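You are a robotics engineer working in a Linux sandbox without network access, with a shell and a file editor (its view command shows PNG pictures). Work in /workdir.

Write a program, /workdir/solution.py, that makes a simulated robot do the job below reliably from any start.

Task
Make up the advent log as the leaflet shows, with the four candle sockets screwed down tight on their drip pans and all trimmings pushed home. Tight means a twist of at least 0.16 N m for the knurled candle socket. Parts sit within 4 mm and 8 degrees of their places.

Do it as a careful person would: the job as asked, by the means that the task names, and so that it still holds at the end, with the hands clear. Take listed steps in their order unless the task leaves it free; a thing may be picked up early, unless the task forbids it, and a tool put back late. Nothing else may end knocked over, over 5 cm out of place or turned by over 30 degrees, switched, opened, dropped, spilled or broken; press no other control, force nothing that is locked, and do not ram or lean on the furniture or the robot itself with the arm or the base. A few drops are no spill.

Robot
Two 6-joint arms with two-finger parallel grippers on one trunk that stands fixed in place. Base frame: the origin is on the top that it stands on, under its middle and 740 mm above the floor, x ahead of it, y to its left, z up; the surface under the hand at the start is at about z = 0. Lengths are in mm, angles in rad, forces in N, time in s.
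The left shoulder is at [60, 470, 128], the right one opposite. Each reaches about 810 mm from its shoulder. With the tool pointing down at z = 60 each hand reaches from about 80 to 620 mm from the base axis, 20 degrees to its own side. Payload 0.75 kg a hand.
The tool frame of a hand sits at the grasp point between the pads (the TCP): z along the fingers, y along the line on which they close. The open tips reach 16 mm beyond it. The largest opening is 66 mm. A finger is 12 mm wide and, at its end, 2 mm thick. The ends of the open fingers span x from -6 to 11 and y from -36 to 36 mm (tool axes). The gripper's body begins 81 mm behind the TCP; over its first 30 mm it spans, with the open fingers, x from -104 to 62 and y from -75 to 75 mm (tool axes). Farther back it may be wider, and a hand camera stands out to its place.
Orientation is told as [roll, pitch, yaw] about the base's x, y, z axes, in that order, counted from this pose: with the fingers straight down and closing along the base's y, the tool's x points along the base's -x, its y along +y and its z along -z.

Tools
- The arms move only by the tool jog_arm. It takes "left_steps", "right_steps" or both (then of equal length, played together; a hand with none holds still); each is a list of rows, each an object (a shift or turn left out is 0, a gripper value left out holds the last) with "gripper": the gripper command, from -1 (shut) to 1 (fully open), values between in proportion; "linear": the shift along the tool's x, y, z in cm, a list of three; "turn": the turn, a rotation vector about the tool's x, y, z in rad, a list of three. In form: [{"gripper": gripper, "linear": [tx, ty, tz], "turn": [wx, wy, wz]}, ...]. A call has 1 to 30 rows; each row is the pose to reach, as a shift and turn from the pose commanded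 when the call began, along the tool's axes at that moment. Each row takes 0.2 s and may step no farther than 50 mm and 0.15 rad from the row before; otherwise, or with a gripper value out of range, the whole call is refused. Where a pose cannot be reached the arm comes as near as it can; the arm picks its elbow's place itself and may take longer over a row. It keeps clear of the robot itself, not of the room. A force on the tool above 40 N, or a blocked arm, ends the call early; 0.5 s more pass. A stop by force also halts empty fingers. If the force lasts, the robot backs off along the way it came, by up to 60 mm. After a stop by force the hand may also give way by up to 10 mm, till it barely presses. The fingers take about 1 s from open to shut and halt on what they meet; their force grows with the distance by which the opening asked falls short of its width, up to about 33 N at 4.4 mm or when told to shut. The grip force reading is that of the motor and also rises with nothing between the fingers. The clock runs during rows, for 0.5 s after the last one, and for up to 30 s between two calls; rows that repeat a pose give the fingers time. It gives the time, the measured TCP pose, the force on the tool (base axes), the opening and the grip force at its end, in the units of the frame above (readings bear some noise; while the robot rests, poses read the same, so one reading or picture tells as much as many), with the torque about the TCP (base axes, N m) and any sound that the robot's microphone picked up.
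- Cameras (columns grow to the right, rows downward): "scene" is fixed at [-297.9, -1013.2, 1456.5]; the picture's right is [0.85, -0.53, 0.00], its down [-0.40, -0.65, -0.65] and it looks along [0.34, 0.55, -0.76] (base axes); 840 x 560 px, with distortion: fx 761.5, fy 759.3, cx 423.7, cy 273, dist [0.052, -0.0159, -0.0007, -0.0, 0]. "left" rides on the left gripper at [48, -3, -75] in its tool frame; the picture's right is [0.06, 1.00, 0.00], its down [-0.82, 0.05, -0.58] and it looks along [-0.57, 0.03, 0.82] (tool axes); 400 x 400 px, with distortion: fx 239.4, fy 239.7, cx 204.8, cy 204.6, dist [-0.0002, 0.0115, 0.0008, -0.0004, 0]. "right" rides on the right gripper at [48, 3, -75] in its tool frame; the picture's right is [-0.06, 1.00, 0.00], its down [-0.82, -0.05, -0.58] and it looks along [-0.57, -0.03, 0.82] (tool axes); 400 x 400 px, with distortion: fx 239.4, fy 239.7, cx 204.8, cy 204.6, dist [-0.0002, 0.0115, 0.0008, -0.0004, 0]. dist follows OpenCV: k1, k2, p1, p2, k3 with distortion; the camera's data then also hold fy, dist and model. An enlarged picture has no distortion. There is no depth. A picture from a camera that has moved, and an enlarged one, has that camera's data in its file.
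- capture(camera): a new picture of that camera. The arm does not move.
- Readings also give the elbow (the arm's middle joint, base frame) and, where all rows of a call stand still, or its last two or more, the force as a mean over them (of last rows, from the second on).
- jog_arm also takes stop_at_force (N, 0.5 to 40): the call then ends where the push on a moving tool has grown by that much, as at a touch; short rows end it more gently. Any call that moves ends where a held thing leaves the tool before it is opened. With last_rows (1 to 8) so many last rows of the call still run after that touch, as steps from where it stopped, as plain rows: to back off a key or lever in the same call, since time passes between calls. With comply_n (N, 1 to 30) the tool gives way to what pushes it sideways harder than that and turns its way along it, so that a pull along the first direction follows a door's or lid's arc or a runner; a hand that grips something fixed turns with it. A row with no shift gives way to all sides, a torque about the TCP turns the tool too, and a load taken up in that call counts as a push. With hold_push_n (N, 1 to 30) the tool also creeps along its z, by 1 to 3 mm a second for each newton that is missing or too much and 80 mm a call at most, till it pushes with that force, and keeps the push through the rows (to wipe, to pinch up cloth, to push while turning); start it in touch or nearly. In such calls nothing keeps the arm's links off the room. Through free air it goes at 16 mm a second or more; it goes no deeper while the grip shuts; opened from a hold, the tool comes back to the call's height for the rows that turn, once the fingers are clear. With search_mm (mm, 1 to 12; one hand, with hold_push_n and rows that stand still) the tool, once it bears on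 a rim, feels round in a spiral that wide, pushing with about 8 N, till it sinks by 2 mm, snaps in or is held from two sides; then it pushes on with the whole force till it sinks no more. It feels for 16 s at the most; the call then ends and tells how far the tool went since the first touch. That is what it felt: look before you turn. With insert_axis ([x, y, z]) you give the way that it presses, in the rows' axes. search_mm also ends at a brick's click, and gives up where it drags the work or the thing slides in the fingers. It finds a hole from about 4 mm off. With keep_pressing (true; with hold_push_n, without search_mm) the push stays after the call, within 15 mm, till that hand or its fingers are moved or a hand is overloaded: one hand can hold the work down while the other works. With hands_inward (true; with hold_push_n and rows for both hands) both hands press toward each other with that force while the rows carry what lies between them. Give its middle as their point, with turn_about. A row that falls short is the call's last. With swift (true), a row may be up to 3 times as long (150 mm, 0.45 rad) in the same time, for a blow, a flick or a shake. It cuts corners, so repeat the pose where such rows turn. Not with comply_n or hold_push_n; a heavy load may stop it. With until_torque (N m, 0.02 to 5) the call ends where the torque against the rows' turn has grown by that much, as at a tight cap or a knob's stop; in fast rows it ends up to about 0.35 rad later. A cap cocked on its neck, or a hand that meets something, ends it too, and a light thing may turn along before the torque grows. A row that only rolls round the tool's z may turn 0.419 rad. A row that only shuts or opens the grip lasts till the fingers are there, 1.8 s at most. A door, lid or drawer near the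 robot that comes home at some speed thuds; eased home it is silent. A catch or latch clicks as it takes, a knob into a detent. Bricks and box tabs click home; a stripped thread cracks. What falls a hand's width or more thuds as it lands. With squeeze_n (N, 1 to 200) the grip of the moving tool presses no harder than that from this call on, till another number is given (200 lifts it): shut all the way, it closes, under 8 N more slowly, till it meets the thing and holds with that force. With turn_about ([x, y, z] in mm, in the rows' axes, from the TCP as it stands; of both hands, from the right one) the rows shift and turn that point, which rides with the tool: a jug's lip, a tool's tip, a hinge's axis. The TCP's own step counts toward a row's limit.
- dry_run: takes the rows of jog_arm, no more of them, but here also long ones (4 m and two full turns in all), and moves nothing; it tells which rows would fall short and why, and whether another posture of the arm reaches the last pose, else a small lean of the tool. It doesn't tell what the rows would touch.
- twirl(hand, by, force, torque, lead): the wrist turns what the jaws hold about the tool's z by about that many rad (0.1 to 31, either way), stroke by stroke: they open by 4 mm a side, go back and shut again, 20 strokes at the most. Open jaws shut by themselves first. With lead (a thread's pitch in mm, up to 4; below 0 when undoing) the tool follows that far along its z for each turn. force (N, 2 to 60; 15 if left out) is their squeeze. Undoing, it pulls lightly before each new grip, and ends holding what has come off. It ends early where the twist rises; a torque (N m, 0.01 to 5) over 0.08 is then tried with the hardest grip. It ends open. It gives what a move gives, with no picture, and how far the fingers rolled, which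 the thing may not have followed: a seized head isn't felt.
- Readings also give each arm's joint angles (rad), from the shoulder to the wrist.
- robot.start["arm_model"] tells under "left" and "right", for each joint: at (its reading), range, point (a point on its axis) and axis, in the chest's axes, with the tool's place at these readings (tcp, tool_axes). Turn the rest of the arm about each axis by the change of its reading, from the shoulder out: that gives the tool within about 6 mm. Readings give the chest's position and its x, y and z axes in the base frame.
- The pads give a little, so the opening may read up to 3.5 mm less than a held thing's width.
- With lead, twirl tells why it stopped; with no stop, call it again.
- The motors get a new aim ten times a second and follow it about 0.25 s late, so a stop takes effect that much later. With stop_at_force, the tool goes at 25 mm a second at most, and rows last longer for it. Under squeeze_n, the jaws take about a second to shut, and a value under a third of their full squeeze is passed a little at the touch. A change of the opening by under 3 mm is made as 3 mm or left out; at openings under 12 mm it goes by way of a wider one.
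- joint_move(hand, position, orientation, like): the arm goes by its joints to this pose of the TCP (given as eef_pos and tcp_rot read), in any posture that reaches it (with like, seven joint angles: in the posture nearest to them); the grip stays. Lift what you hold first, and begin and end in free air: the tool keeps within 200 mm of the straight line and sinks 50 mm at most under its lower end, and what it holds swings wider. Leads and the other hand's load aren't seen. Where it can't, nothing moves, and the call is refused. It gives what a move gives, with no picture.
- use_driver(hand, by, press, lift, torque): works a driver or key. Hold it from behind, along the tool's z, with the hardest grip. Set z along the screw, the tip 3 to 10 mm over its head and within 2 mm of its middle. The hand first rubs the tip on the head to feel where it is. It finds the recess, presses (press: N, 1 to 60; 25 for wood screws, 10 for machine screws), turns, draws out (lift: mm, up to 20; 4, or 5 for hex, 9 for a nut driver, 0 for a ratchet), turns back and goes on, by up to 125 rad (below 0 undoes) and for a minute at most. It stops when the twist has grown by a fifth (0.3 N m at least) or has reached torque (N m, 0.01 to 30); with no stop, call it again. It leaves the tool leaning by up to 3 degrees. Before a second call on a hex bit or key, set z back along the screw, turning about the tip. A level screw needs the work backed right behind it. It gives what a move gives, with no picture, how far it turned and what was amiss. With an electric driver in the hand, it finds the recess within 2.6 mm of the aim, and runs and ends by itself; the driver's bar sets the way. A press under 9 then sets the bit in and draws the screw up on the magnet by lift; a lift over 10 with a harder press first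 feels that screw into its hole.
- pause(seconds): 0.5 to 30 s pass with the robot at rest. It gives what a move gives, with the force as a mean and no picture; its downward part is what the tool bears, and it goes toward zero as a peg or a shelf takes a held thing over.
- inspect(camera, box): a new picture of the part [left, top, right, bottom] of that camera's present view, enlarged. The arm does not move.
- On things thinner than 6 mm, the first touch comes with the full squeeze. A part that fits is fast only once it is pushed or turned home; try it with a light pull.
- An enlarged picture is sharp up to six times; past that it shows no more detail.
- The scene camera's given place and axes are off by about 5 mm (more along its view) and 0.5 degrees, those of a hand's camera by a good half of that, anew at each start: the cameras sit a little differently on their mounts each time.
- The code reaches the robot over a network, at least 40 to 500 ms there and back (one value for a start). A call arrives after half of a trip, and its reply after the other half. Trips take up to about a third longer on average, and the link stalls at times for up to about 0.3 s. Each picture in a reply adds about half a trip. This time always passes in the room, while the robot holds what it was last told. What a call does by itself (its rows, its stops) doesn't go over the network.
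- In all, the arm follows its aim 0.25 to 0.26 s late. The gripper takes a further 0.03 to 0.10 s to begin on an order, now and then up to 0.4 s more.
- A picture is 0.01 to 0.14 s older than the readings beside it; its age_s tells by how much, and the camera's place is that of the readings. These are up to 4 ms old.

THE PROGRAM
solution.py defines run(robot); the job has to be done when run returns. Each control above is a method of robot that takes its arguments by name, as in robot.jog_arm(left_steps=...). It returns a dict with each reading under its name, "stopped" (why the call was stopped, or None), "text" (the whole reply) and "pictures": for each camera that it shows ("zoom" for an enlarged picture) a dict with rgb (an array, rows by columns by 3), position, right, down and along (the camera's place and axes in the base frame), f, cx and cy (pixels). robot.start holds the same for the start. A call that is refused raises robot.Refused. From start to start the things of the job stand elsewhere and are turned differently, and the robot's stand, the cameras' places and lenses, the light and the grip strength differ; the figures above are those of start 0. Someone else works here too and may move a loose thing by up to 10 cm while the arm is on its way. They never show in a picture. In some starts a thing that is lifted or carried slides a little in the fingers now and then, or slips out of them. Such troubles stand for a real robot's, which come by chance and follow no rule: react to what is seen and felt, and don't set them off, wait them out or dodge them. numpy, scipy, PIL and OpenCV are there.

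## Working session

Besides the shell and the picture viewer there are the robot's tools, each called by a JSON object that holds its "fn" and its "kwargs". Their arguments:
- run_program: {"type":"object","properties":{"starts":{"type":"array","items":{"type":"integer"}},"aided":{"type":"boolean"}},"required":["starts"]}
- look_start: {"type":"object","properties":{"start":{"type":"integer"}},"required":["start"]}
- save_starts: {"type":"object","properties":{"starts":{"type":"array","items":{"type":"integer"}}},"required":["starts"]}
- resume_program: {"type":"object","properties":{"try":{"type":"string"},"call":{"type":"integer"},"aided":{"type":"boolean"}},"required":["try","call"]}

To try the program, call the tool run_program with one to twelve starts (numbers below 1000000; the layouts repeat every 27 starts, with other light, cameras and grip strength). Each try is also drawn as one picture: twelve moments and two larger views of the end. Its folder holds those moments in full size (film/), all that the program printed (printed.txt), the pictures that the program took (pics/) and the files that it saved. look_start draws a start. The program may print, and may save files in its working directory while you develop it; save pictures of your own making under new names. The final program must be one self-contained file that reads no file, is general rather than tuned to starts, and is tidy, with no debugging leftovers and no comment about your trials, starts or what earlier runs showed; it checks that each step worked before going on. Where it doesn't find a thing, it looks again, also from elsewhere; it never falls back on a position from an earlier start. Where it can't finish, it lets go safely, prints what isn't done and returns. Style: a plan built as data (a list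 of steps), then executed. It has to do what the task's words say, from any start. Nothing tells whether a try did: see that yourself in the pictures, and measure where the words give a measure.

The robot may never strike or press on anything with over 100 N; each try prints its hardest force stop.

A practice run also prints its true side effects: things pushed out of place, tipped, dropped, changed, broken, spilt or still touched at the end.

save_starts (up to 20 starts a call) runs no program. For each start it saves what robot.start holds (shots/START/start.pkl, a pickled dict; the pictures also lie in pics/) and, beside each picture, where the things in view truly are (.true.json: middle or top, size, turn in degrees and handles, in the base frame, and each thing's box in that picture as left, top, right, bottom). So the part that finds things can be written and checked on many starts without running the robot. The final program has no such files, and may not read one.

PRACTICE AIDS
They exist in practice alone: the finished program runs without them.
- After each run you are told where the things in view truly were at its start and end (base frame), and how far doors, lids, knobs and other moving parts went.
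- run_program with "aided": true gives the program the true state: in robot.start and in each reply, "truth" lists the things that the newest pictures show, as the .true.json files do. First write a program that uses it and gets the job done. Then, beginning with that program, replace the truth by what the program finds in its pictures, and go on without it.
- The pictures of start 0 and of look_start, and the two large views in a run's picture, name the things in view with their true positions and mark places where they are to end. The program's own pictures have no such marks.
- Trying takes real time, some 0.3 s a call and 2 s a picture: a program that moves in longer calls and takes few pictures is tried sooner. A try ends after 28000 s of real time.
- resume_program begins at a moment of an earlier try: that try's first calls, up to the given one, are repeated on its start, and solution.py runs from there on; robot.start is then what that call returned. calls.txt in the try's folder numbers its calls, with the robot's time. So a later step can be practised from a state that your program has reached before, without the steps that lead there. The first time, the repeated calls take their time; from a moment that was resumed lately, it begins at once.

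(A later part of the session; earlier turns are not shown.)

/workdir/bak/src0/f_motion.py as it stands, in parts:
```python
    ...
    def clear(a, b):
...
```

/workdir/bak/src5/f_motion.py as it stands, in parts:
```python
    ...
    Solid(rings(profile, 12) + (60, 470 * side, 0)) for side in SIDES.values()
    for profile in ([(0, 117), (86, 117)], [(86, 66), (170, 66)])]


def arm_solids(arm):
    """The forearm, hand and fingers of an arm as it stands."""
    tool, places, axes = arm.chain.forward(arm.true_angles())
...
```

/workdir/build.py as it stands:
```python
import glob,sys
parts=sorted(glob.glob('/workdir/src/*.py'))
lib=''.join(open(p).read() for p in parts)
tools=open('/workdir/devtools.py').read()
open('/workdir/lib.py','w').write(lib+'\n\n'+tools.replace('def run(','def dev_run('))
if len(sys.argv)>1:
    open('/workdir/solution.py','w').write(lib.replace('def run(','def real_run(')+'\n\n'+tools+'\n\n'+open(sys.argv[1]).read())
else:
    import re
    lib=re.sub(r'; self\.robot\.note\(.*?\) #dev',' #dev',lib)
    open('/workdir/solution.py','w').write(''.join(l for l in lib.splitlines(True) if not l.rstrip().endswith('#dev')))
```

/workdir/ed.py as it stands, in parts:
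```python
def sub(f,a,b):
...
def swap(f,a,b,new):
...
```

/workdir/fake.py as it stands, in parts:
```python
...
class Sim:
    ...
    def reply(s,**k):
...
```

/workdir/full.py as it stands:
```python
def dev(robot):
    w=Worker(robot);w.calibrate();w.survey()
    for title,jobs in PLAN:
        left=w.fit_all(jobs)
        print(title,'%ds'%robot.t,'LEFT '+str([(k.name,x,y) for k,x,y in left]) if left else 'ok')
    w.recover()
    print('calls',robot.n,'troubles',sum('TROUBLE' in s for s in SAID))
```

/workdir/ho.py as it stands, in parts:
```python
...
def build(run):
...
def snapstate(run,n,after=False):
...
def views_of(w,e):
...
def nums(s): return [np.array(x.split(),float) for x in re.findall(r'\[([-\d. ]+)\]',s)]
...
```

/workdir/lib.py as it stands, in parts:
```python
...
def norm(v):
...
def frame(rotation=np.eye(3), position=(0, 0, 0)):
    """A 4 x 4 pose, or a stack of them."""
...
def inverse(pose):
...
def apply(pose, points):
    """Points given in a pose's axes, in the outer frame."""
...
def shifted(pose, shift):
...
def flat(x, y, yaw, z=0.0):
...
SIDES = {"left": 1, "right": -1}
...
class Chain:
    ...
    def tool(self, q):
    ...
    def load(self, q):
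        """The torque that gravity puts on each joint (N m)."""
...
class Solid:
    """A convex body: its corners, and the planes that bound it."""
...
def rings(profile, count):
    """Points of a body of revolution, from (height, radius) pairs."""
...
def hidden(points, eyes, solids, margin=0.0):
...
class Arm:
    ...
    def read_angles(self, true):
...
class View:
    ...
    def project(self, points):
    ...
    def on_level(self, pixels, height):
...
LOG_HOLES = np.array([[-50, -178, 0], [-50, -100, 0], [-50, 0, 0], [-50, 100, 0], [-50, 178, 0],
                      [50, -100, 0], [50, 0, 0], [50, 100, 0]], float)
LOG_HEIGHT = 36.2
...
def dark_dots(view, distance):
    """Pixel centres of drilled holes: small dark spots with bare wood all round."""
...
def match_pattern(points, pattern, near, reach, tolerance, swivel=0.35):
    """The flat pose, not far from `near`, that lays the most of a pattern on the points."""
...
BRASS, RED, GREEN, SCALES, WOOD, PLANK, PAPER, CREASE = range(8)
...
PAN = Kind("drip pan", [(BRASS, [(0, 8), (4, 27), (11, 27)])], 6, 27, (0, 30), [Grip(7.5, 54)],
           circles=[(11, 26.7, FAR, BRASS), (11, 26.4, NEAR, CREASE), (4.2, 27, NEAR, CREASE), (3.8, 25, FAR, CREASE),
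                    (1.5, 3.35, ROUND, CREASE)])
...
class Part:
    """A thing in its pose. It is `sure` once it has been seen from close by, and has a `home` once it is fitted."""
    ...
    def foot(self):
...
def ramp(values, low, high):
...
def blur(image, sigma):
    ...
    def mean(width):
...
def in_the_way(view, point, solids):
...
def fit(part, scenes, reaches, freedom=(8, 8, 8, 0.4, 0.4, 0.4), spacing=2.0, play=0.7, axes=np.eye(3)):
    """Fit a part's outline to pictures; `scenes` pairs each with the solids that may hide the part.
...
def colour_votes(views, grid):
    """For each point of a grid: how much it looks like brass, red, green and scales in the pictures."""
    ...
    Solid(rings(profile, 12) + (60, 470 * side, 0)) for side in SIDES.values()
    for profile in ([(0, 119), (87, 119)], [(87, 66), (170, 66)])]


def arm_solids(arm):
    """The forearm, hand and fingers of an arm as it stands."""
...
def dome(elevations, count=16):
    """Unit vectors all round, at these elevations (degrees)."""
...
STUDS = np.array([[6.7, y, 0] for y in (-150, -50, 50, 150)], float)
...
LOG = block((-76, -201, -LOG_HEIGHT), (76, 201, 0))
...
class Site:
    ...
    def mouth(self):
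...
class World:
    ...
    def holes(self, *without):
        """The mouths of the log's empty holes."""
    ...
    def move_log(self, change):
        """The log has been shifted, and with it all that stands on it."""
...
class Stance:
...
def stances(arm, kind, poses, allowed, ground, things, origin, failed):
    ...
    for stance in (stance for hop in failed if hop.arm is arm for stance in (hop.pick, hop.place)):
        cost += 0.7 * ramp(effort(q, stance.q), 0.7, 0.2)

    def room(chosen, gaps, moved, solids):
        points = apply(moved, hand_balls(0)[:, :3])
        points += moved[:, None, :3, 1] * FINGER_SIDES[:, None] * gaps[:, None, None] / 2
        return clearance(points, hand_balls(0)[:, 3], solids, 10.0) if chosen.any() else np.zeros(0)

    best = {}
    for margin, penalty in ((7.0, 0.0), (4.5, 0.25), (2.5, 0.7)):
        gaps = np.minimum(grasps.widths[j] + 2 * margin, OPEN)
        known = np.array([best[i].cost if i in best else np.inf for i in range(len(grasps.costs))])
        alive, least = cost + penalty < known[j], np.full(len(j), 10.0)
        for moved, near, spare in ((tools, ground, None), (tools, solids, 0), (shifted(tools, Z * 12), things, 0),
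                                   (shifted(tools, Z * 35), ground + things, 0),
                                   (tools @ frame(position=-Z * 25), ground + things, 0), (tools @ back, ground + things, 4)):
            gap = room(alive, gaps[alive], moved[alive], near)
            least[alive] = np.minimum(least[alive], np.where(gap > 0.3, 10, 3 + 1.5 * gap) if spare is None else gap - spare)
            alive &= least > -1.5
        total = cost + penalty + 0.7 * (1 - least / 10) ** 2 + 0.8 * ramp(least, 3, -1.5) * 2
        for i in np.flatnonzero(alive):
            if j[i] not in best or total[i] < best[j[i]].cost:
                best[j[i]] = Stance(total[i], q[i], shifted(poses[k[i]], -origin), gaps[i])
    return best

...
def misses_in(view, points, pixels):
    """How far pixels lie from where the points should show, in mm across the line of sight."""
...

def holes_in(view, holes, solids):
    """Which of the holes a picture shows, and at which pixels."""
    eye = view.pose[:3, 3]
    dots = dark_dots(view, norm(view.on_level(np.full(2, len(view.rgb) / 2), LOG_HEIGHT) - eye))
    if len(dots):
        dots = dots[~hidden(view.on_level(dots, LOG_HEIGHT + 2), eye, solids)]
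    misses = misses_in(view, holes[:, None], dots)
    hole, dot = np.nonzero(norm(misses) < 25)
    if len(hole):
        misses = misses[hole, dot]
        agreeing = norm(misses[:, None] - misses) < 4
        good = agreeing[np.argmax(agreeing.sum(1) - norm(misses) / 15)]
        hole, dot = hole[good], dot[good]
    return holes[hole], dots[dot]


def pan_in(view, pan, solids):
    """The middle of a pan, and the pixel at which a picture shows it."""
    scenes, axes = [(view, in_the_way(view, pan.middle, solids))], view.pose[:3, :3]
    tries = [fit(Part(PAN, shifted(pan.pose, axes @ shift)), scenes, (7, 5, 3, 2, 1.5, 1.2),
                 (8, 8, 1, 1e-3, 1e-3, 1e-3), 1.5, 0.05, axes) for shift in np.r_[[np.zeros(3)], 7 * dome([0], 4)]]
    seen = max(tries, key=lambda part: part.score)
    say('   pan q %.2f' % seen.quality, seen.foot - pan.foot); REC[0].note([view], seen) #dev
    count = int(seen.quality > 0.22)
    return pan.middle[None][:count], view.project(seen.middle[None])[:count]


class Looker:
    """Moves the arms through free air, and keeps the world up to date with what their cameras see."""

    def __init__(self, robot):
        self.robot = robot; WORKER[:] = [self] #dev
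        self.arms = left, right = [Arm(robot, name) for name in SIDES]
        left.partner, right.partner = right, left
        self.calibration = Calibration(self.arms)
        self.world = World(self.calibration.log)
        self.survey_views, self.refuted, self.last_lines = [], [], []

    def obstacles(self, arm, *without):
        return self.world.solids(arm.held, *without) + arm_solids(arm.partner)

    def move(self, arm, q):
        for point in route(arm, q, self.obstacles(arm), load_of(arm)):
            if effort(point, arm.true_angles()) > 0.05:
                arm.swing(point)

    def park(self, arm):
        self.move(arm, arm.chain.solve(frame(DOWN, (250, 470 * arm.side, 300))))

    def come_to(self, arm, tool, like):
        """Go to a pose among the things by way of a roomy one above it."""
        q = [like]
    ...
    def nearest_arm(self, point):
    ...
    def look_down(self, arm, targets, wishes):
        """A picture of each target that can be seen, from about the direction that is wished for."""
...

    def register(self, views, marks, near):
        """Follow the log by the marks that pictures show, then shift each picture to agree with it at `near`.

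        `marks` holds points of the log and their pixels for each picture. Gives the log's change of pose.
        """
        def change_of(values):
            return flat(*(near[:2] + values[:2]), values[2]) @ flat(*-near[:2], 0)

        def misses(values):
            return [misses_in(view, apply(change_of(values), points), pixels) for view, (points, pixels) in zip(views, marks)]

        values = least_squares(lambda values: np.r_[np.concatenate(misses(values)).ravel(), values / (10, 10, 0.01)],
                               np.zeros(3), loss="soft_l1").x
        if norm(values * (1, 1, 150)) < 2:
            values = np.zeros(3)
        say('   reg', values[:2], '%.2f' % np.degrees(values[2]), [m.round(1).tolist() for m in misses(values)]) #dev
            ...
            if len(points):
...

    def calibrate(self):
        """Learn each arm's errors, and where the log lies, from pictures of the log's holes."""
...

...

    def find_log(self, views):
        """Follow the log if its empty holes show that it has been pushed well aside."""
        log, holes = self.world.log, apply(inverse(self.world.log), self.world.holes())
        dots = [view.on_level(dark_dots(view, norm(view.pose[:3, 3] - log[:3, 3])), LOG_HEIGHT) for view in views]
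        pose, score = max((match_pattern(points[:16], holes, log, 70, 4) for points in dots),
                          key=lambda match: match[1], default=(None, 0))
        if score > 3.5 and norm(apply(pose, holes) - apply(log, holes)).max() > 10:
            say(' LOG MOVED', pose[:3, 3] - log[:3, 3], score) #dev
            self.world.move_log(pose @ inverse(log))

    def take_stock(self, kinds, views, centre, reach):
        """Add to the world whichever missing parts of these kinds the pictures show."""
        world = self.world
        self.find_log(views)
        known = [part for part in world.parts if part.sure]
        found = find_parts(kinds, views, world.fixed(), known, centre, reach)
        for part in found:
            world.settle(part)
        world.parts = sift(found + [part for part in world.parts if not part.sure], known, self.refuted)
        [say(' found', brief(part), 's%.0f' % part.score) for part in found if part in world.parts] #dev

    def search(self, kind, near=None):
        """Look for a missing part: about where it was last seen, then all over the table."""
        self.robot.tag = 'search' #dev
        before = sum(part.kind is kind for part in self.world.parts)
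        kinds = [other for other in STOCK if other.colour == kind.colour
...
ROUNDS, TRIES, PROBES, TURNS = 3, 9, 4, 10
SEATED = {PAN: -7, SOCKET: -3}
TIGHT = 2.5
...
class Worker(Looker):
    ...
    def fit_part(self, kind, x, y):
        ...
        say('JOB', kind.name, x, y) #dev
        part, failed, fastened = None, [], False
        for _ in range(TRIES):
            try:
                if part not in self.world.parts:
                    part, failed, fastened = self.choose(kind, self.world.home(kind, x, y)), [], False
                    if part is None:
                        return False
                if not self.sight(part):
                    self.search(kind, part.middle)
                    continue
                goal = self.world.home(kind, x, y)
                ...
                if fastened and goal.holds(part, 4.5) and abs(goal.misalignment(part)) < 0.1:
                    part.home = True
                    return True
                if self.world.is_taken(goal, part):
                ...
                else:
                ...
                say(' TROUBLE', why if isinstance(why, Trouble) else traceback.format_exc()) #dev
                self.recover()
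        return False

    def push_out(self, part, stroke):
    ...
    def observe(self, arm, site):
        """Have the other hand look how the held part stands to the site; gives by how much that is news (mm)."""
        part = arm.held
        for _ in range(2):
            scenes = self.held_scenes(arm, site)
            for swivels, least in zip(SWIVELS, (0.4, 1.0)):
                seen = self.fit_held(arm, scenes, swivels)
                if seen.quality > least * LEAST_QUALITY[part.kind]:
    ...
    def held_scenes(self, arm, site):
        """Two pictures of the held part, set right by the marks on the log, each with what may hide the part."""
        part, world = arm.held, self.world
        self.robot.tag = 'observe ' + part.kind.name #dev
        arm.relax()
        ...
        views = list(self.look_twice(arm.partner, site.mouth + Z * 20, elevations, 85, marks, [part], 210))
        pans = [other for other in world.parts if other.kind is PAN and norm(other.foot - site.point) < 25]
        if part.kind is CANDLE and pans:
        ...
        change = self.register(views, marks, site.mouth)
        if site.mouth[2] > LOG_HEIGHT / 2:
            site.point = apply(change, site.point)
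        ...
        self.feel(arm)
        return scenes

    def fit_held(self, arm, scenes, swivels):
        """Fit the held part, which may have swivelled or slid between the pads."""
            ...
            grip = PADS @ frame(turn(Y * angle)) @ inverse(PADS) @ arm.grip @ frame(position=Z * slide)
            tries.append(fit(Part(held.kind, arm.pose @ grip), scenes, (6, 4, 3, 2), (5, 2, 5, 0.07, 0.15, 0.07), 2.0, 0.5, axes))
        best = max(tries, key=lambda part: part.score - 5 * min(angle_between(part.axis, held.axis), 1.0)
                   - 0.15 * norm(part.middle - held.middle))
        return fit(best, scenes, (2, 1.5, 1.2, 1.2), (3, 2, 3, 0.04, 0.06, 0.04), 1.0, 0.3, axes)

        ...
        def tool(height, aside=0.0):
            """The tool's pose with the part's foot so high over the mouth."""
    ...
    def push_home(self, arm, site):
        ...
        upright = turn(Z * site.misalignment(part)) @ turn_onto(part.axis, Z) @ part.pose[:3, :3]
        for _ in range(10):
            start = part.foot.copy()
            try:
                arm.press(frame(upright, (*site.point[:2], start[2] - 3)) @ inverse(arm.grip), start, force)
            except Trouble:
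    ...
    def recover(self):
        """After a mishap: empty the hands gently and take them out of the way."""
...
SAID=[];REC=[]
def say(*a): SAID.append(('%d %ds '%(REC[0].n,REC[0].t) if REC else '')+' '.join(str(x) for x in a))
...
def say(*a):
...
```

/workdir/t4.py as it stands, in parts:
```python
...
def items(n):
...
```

```bash
cd /workdir && cat > x1.py <<'E'
from ed import *
sub('f_motion.py','''[(0, 119), (87, 119)], [(87, 66), (170, 66)])]
''','''[(0, 117), (86, 117)], [(86, 66), (170, 66)])]

# The robot itself keeps its hands out of these zones round the arms' feet.
KEEP_OUT = [Solid(rings([(0, 128), (88, 128)], 24) + (50, 470 * side, 0)) for side in SIDES.values()]
''')
sub('h_grasp.py','''    best = {}
''','''    cost += 3.0 * ramp(room(arm.told.tool(arm.read_angles(q)), grasps.widths[j] + 12, KEEP_OUT), 7, -5)
    best = {}
''')
sub('h_grasp.py','''    def room(chosen, gaps, moved, solids):
''','''    def room(moved, gaps, solids):
''')
sub('h_grasp.py','if chosen.any() else','if len(moved) else')
sub('h_grasp.py','room(alive, gaps[alive], moved[alive], near)','room(moved[alive], gaps[alive], near)')
swap('i_eyes.py','def holes_in(','class Looker','''def pan_in(view, pan, solids):
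    """The pixel at which a picture shows the middle of a pan, or None."""
    pixel = view.project(pan.middle)
    if np.abs(pixel / len(view.rgb) - 0.5).max() > 0.48:
        return None
    scenes, axes = [(view, in_the_way(view, pan.middle, solids))], view.pose[:3, :3]
    tries = [fit(Part(PAN, shifted(pan.pose, axes @ shift)), scenes, (7, 5, 3, 2, 1.5, 1.2),
                 (8, 8, 1, 1e-3, 1e-3, 1e-3), 1.5, 0.05, axes) for shift in np.r_[[np.zeros(3)], 7 * dome([0], 4)]]
    seen = max(tries, key=lambda part: part.score)
    PANS.append((seen.quality, seen.score, apply(inverse(view.pose), seen.middle) - apply(inverse(view.pose), pan.middle))) #dev
    return view.project(seen.middle) if seen.quality > 0.22 and seen.score > 45 else None


def marks_in(view, world, others):
    """Points of the log that a picture shows, and their pixels: empty holes and the middles of its pans.

    `others` are solids that the world does not list. A mark that lies far off counts only if another agrees with it.
    """
    eye, solids = view.pose[:3, 3], world.solids() + others
    dots = dark_dots(view, norm(view.on_level(np.full(2, len(view.rgb) / 2), LOG_HEIGHT) - eye))
    if len(dots):
        dots = dots[~hidden(view.on_level(dots, LOG_HEIGHT + 2), eye, solids)]
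    marks = [(*hole, *dot) for hole in world.holes() for dot in dots]
    for pan in world.parts:
        pixel = pan_in(view, pan, world.solids(pan) + others) if pan.kind is PAN and pan.home else None
        marks += [] if pixel is None else [(*pan.middle, *pixel)]
    points, pixels = np.hsplit(np.reshape(marks, (-1, 5)), [3])
    misses = misses_in(view, points, pixels)
    agreeing = (norm(misses[:, None] - misses) < 4) & (norm(misses) < 25)
    support = agreeing.sum(1) - norm(misses) / 8
    good = agreeing[support.argmax()] if len(support) and support.max() > 0 else np.zeros(len(support), bool)
    return points[good], pixels[good]


''')
swap('i_eyes.py','    def register(','    def calibrate(','''    def register(self, views, near):
        """Follow the log by the marks that pictures show, then shift each picture to agree with it at `near`.

        Gives the log's change of pose, and how far each picture may still be off (mm).
        """
        def change_of(values):
            return flat(*(near[:2] + values[:2]), values[2]) @ flat(*-near[:2], 0)

        def misses(values):
            return [misses_in(view, apply(change_of(values), points), pixels) for view, (points, pixels) in zip(views, marks)]

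        marks = [marks_in(view, self.world, arm_solids(view.arm.partner)) for view in views]
        values = least_squares(lambda values: np.r_[np.concatenate(misses(values)).ravel(), values / (6, 6, 0.02)],
                               np.zeros(3), loss="soft_l1").x
        before, after = (norm(np.concatenate(misses(some))).sum() for some in (np.zeros(3), values))
        if norm(values * (1, 1, 150)) < 2.5 or after > 0.5 * before or not all(len(points) for points, _ in marks):
            values = np.zeros(3)
        say('   reg', values[:2], '%.2f' % np.degrees(values[2]), [m.round(1).tolist() for m in misses(values)]) #dev
        plays = []
        for view, (points, _), miss in zip(views, marks, misses(values)):
            weights = 1 / (900 + norm(points - near) ** 2)
            plays.append(0.015 / math.sqrt(weights.sum() + 3e-5))
            if len(points):
                view.pose = shifted(view.pose, -view.pose[:3, :2] @ np.average(miss, 0, weights))
        self.world.move_log(change_of(values))
        return change_of(values), np.array(plays)

''')
swap('i_eyes.py','    def find_log(','    def take_stock(','''    def find_log(self, views):
        """Follow the log if its empty holes or its pans show that it has been pushed well aside."""
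        world, log = self.world, self.world.log
        pans = np.reshape([part.middle for part in world.parts if part.kind is PAN and part.home], (-1, 3))
        grid = np.stack(np.meshgrid(*(log[k, 3] + np.arange(-r, r, 3.0) for k, r in enumerate((160, 280))), [50.0]), -1)
        brass = blur(colour_votes(views, grid.transpose(2, 0, 1, 3))[0, ..., BRASS], 5)
        blobs = grid[..., 0, :][(brass == ndimage.maximum_filter(brass, 15)) & (brass > 0.45)]
        dots = [view.on_level(dark_dots(view, norm(view.pose[:3, 3] - log[:3, 3])), LOG_HEIGHT) for view in views]
        pose, score = max((match_pattern(points[:16], apply(inverse(log), marks), log, 80, 5)
                           for points, marks in [(blobs, pans)] + [(some, world.holes()) for some in dots]),
                          key=lambda match: match[1])
        say(' find_log', pose is not None and pose[:3, 3] - log[:3, 3], score) #dev
        if score > 3.3 and norm(apply(pose, LOG_HOLES) - apply(log, LOG_HOLES)).max() > 9:
            say(' LOG MOVED') #dev
            world.move_log(pose @ inverse(log))

    def check_log(self):
        """Look from above whether the log still lies where it did."""
        self.robot.tag = 'log' #dev
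        middle = self.world.log[:3, 3]
        arm = self.nearest_arm(middle)
        self.park(arm.partner)
        self.find_log(self.look_down(arm, middle + np.outer((-110, 0, 110), Y), Z))

''')
sub('i_eyes.py','''        self.find_log(views)
        known''','''        known''')
swap('j_work.py','        pans = [other for other in world.parts if other.kind is PAN and norm','        if site.mouth[2] > LOG_HEIGHT / 2','''        change, plays = self.register(views, site.mouth)
''')
sub('j_work.py','''        part, world = arm.held, self.world
        self.robot.tag = 'observe''','''        part = arm.held
        self.robot.tag = 'observe''')
sub('j_work.py','        return scenes\n','        return scenes, plays if site.mouth[2] > LOG_HEIGHT / 2 else 0.7\n')
sub('j_work.py','''each with what may hide the part."""''','''each with what may hide the part,
        and how far they may be off."""''')
sub('j_work.py','scenes = self.held_scenes(arm, site)','scenes, plays = self.held_scenes(arm, site)')
sub('j_work.py','seen = self.fit_held(arm, scenes, swivels)','seen = self.fit_held(arm, scenes, plays, swivels)')
sub('j_work.py','def fit_held(self, arm, scenes, swivels)','def fit_held(self, arm, scenes, plays, swivels)')
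sub('j_work.py','2.0, 0.5, axes))','2.0, plays, axes))')
sub('j_work.py','1.0, 0.3, axes)','1.0, plays, axes)')
sub('j_work.py','''                    part.home = True
''','''                    part.home, part.pose = True, shifted(part.pose, goal.point - part.foot)
''')
sub('j_work.py','''        for _ in range(10):
            start = part.foot.copy()
''','''        x, y, _ = part.foot + part.axis * max(site.mouth[2] - part.foot[2], 0)
        for _ in range(10):
            start = part.foot.copy()
''')
sub('j_work.py','(*site.point[:2], start[2] - 3)','(x, y, start[2] - 3)')
sub('j_work.py','''        for _ in range(TRIES):
            try:
''','''        for _ in range(TRIES):
            if max(arm.reply["time_s"] for arm in self.arms) > PATIENCE:
                break
            try:
                if mishap:
                    mishap = False
                    self.check_log()
''')
sub('j_work.py','part, failed, fastened = None, [], False','part, failed, fastened, mishap = None, [], False, False')
sub('j_work.py','''                self.recover()
        return False''','''                self.recover()
                mishap = True
        return False''')
sub('j_work.py','''                    self.search(kind, part.middle)
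''','''                    self.check_log()
                    self.search(kind, part.middle)
''')
sub('j_work.py','SEATED = ','PATIENCE = 5400\nSEATED = ')
E
python3 - < x1.py && echo 'PANS=[]' >> devtools.py && python3 build.py full.py && cat > y4.py <<'E'
"registration statistics over recorded observations"
from ho import *
import lib,sys,time
np.set_printoptions(precision=1,suppress=True,linewidth=170)
out=[];t0=time.time()
for run in sys.argv[1:]:
    for e in build(run):
        if e['line'].split()[2]!='observe' or (run=='028_start76' and e['n']>1325) or time.time()-t0>420: continue
        w=snapstate(e['run'],e['n'],True);prev=snapstate(e['run'],e['n']);V,eye=views_of(w,e);arm=eye.partner;part=arm.held
        if part is None: continue
        if e['n']==1321: w.world.move_log(prev.world.log@inverse(w.world.log))
        for p in w.world.parts:
            if p.home and p.kind is PAN: S=apply(w.world.log,STUDS);p.pose=frame(np.eye(3),S[norm(S-p.foot).argmin()])
        a=nums(e['line']);mouth=part.foot+a[1]-a[2];lib.PANS.clear();n0=len(lib.SAID);log=w.world.log.copy()
        change,plays=w.register(V,mouth)
        out.append((run,e['n'],part.kind.name,plays,list(lib.PANS),lib.SAID[-1],w.world.log[:2,3]-log[:2,3]))
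pickle.dump(out,open('reg_%s.pkl'%sys.argv[1],'wb'))
E
export OMP_NUM_THREADS=1; python3 y4.py 028_start76 027_start32 & python3 y4.py 028_start78 027_start52; wait; cat > y5.py <<'E'
import pickle,glob,numpy as np
np.set_printoptions(precision=2,suppress=True,linewidth=170)
R=[x for f in glob.glob('reg_*.pkl') for x in pickle.load(open(f,'rb'))];print(len(R))
P=np.array([(q,s,np.hypot(*d[:2])) for x in R for q,s,d in x[4]])
for lo,hi in ((-99,15),(15,30),(30,45),(45,60),(60,80),(80,999)):
    for ql,qh in ((-1,.22),(.22,.3),(.3,1)):
        m=(P[:,1]>lo)&(P[:,1]<=hi)&(P[:,0]>ql)&(P[:,0]<=qh)
        if m.sum(): print('score',lo,hi,'q',ql,qh,m.sum(),'miss',np.percentile(P[m,2],[50,90,100]))
for k in sorted({x[2] for x in R}): print(k,np.percentile([x[3] for x in R if x[2]==k],[10,50,75,90]))
for x in R:
    if np.abs(x[6]).max()>0.1 or x[1]==1321: print(x[0],x[1],x[2],x[3],x[5][5:150])
E
python3 y5.py
```

```text
229
score -99 15 q -1 0.22 38 miss [0.   7.87 9.36]
score -99 15 q 0.22 0.3 10 miss [ 5.44 16.06 17.8 ]
score -99 15 q 0.3 1 8 miss [1.23 5.2  6.62]
score 15 30 q -1 0.22 2 miss [5.04 7.08 7.59]
score 15 30 q 0.22 0.3 5 miss [ 4.44  8.49 10.28]
score 15 30 q 0.3 1 11 miss [1.11 3.83 5.98]
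score 30 45 q 0.22 0.3 7 miss [ 2.55 14.2  14.4 ]
score 30 45 q 0.3 1 31 miss [0.99 1.73 2.79]
score 45 60 q 0.22 0.3 6 miss [1.03 1.44 1.74]
score 45 60 q 0.3 1 88 miss [1.07 1.76 5.4 ]
score 60 80 q 0.22 0.3 3 miss [0.77 1.07 1.14]
score 60 80 q 0.3 1 197 miss [0.86 1.66 3.79]
score 80 999 q 0.22 0.3 1 miss [1.05 1.05 1.05]
score 80 999 q 0.3 1 419 miss [0.91 1.89 3.13]
bauble [0.41 0.43 0.98 0.98]
candle [0.58 0.59 0.63 0.63]
drip pan [0.59 0.74 0.86 0.99]
pine cone [0.38 0.67 0.72 0.82]
poinsettia [0.39 0.56 0.82 0.92]
socket [0.36 0.39 0.45 0.65]
star [0.37 0.7  0.74 0.85]
tree [0.37 0.64 0.74 0.78]
028_start76 915 tree [0.78 0.73]    reg [1.4 1.5] 0.60 [[[0.1, -1.2], [0.1, 0.5], [0.8, -0.0]], [[0.8, 1.5], [0.1, 0.6], [0.8, -0.3]]]
028_start76 1321 bauble [0.44 0.41]    reg [0. 0.] 0.00 [[[-2.2, 1.6]], [[2.9, -0.2], [1.7, -1.0]]]
```

```bash
cd /workdir && sed -i 's/seen.quality > 0.22 and seen.score > 45/seen.quality > 0.3 and seen.score > 30/' src/i_eyes.py && python3 build.py full.py && cat > y4.py <<'E'
from ho import *
import lib,sys,time
np.set_printoptions(precision=1,suppress=True,linewidth=170)
for run,limit in (('027_start49',5),('027_start51',3),('028_start76',3)):
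    start,log=pickle.load(open('runs/%s/rec.pkl'%run,'rb'));groups=[];last=None;prev=None
    for name,k,r,tag,n in log:
        if isinstance(r,dict) and 'left_joint angles' in r: last={a:b for a,b in r.items() if a not in('truth','pictures','text')}
        if name=='inspect':
            if tag=='search':
                if prev!='search': groups.append([])
                groups[-1].append((k['camera'],r['pictures']['zoom'],last,r.get('truth',[]),n))
            prev=tag
    del log;done=0
    for g in groups[::2]:
        w=snapstate(run,g[0][4]);V,_=views_of(w,dict(run=run,pics=g[:4]))
        if norm(np.mean([v.pose[:2,3] for v in V],0)-w.world.log[:2,3])>170: continue
        T={tuple(t['centre'][:2]) for p in g for t in p[3] if 'pan' in t['name'] and 'centre' in t}
        t=time.time();n0=len(lib.SAID);w.find_log(V);print(run,g[0][4],lib.SAID[n0:],'studs now',apply(w.world.log,STUDS)[[0,3],:2].ravel(),'true',sorted(T,key=lambda p:p[1])[::3],'%.1fs'%(time.time()-t))
        done+=1
        if done>=limit: break
E
python3 y4.py
```

```text
027_start49 582 ['0 0s  find_log [24.8 28.1  0. ] 6.8594627360443', '0 0s  LOG MOVED'] studs now [ 429.9 -116.5  400.   182. ] true [(426.0, -109.0), (392.0, 189.0)] 0.2s
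027_start49 608 ['0 0s  find_log [25.2 28.4  0. ] 7.857682244037126', '0 0s  LOG MOVED'] studs now [ 430.7 -116.1  400.1  182.3] true [(426.0, -109.0), (392.0, 189.0)] 0.2s
027_start49 634 ['0 0s  find_log [25.1 28.3  0. ] 7.8583056398142785', '0 0s  LOG MOVED'] studs now [ 430.4 -116.3  400.1  182.2] true [(426.0, -109.0), (392.0, 189.0)] 0.2s
027_start49 659 ['0 0s  find_log [25.  28.5  0. ] 5.8578112949496965', '0 0s  LOG MOVED'] studs now [ 430.  -116.1  400.4  182.5] true [(426.0, -109.0), (392.0, 189.0)] 0.2s
027_start49 684 ['0 0s  find_log [25.2 29.   0. ] 5.855849424670517', '0 0s  LOG MOVED'] studs now [ 430.4 -115.6  400.4  182.9] true [(426.0, -109.0), (392.0, 189.0)] 0.2s
027_start51 1096 ['0 0s  find_log [-1.2 -1.7  0. ] 2.992157731563474'] studs now [ 378.7 -137.9  378.2  162.1] true [(384.0, -141.0), (384.0, 161.0)] 0.2s
027_start51 1125 ['0 0s  find_log [-2.4 -4.5  0. ] 2.447494817030401'] studs now [ 378.7 -137.9  378.2  162.1] true [(384.0, -141.0), (384.0, 161.0)] 0.2s
027_start51 1150 ['0 0s  find_log [-0.7 -1.5  0. ] 3.9936886062280426'] studs now [ 378.7 -137.9  378.2  162.1] true [(384.0, -141.0), (384.0, 161.0)] 0.2s
028_start76 2815 ['0 0s  find_log False 0'] studs now [506.8  34.9 509.9 334.9] true [(160.0, 17.0), (372.0, 230.0)] 0.1s
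028_start76 3431 ['0 0s  find_log False 0'] studs now [506.8  34.9 509.9 334.9] true [(195.0, 21.0), (456.0, 170.0)] 0.1s
028_start76 4187 ['0 0s  find_log False 0'] studs now [506.8  34.9 509.9 334.9] true [(195.0, 21.0), (456.0, 170.0)] 0.1s
```

```bash
cd /workdir; ls; wc -l src/*.py; cat build.py; cat full.py
```

```text
__pycache__
bak
build.py
cal0.pkl
cal0.py
cal1.py
cal2.pkl
cal2.py
d.pkl
d1.py
devtools.py
ed.py
er.py
es.py
ev.py
ev_observe_0.pkl
ev_observe_1.pkl
ev_sight_0.pkl
ev_sight_1.pkl
fake.py
fing.py
fit0.pkl
fr.py
full.py
ho.py
holes.pkl
k1.py
k2.py
k3.py
k4.py
k5.py
k6.py
k7.py
k8.py
kin.py
lib.py
lib2.py
mont.py
obs.pkl
p1.py
pics
pl.py
pr.py
reg_028_start76.pkl
reg_028_start78.pkl
replay.py
rp.py
runs
self.pkl
self2.pkl
sh.py
shots
show.py
show.sh
solution.py
src
st.py
start0
stem.pkl
sv.py
t.py
t10.py
t11.py
t12.py
t2.py
t3.py
t4.py
t5.py
t6.py
t7.py
t8.py
t9.py
tl.sh
tr.py
v
vis0.py
x1.py
x2.py
x2b.py
x3.py
x3b.py
x4.py
xc.py
y1.py
y2.py
y3.py
y4.py
y5.py
   181 src/a_geometry.py
   110 src/b_solids.py
   257 src/c_arm.py
   113 src/d_calib.py
   115 src/e1_parts.py
   185 src/e2_fit.py
   143 src/e3_survey.py
   135 src/f_motion.py
   133 src/g_world.py
   239 src/h_grasp.py
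   299 src/i_eyes.py
   402 src/j_work.py
    29 src/k_plan.py
  2341 total
import glob,sys
parts=sorted(glob.glob('/workdir/src/*.py'))
lib=''.join(open(p).read() for p in parts)
tools=open('/workdir/devtools.py').read()
open('/workdir/lib.py','w').write(lib+'\n\n'+tools.replace('def run(','def dev_run('))
if len(sys.argv)>1:
    open('/workdir/solution.py','w').write(lib.replace('def run(','def real_run(')+'\n\n'+tools+'\n\n'+open(sys.argv[1]).read())
else:
    import re
    lib=re.sub(r'; self\.robot\.note\(.*?\) #dev',' #dev',lib)
    open('/workdir/solution.py','w').write(''.join(l for l in lib.splitlines(True) if not l.rstrip().endswith('#dev')))
def dev(robot):
    w=Worker(robot);w.calibrate();w.survey()
    for title,jobs in PLAN:
        left=w.fit_all(jobs)
        print(title,'%ds'%robot.t,'LEFT '+str([(k.name,x,y) for k,x,y in left]) if left else 'ok')
    w.recover()
    print('calls',robot.n,'troubles',sum('TROUBLE' in s for s in SAID))
```

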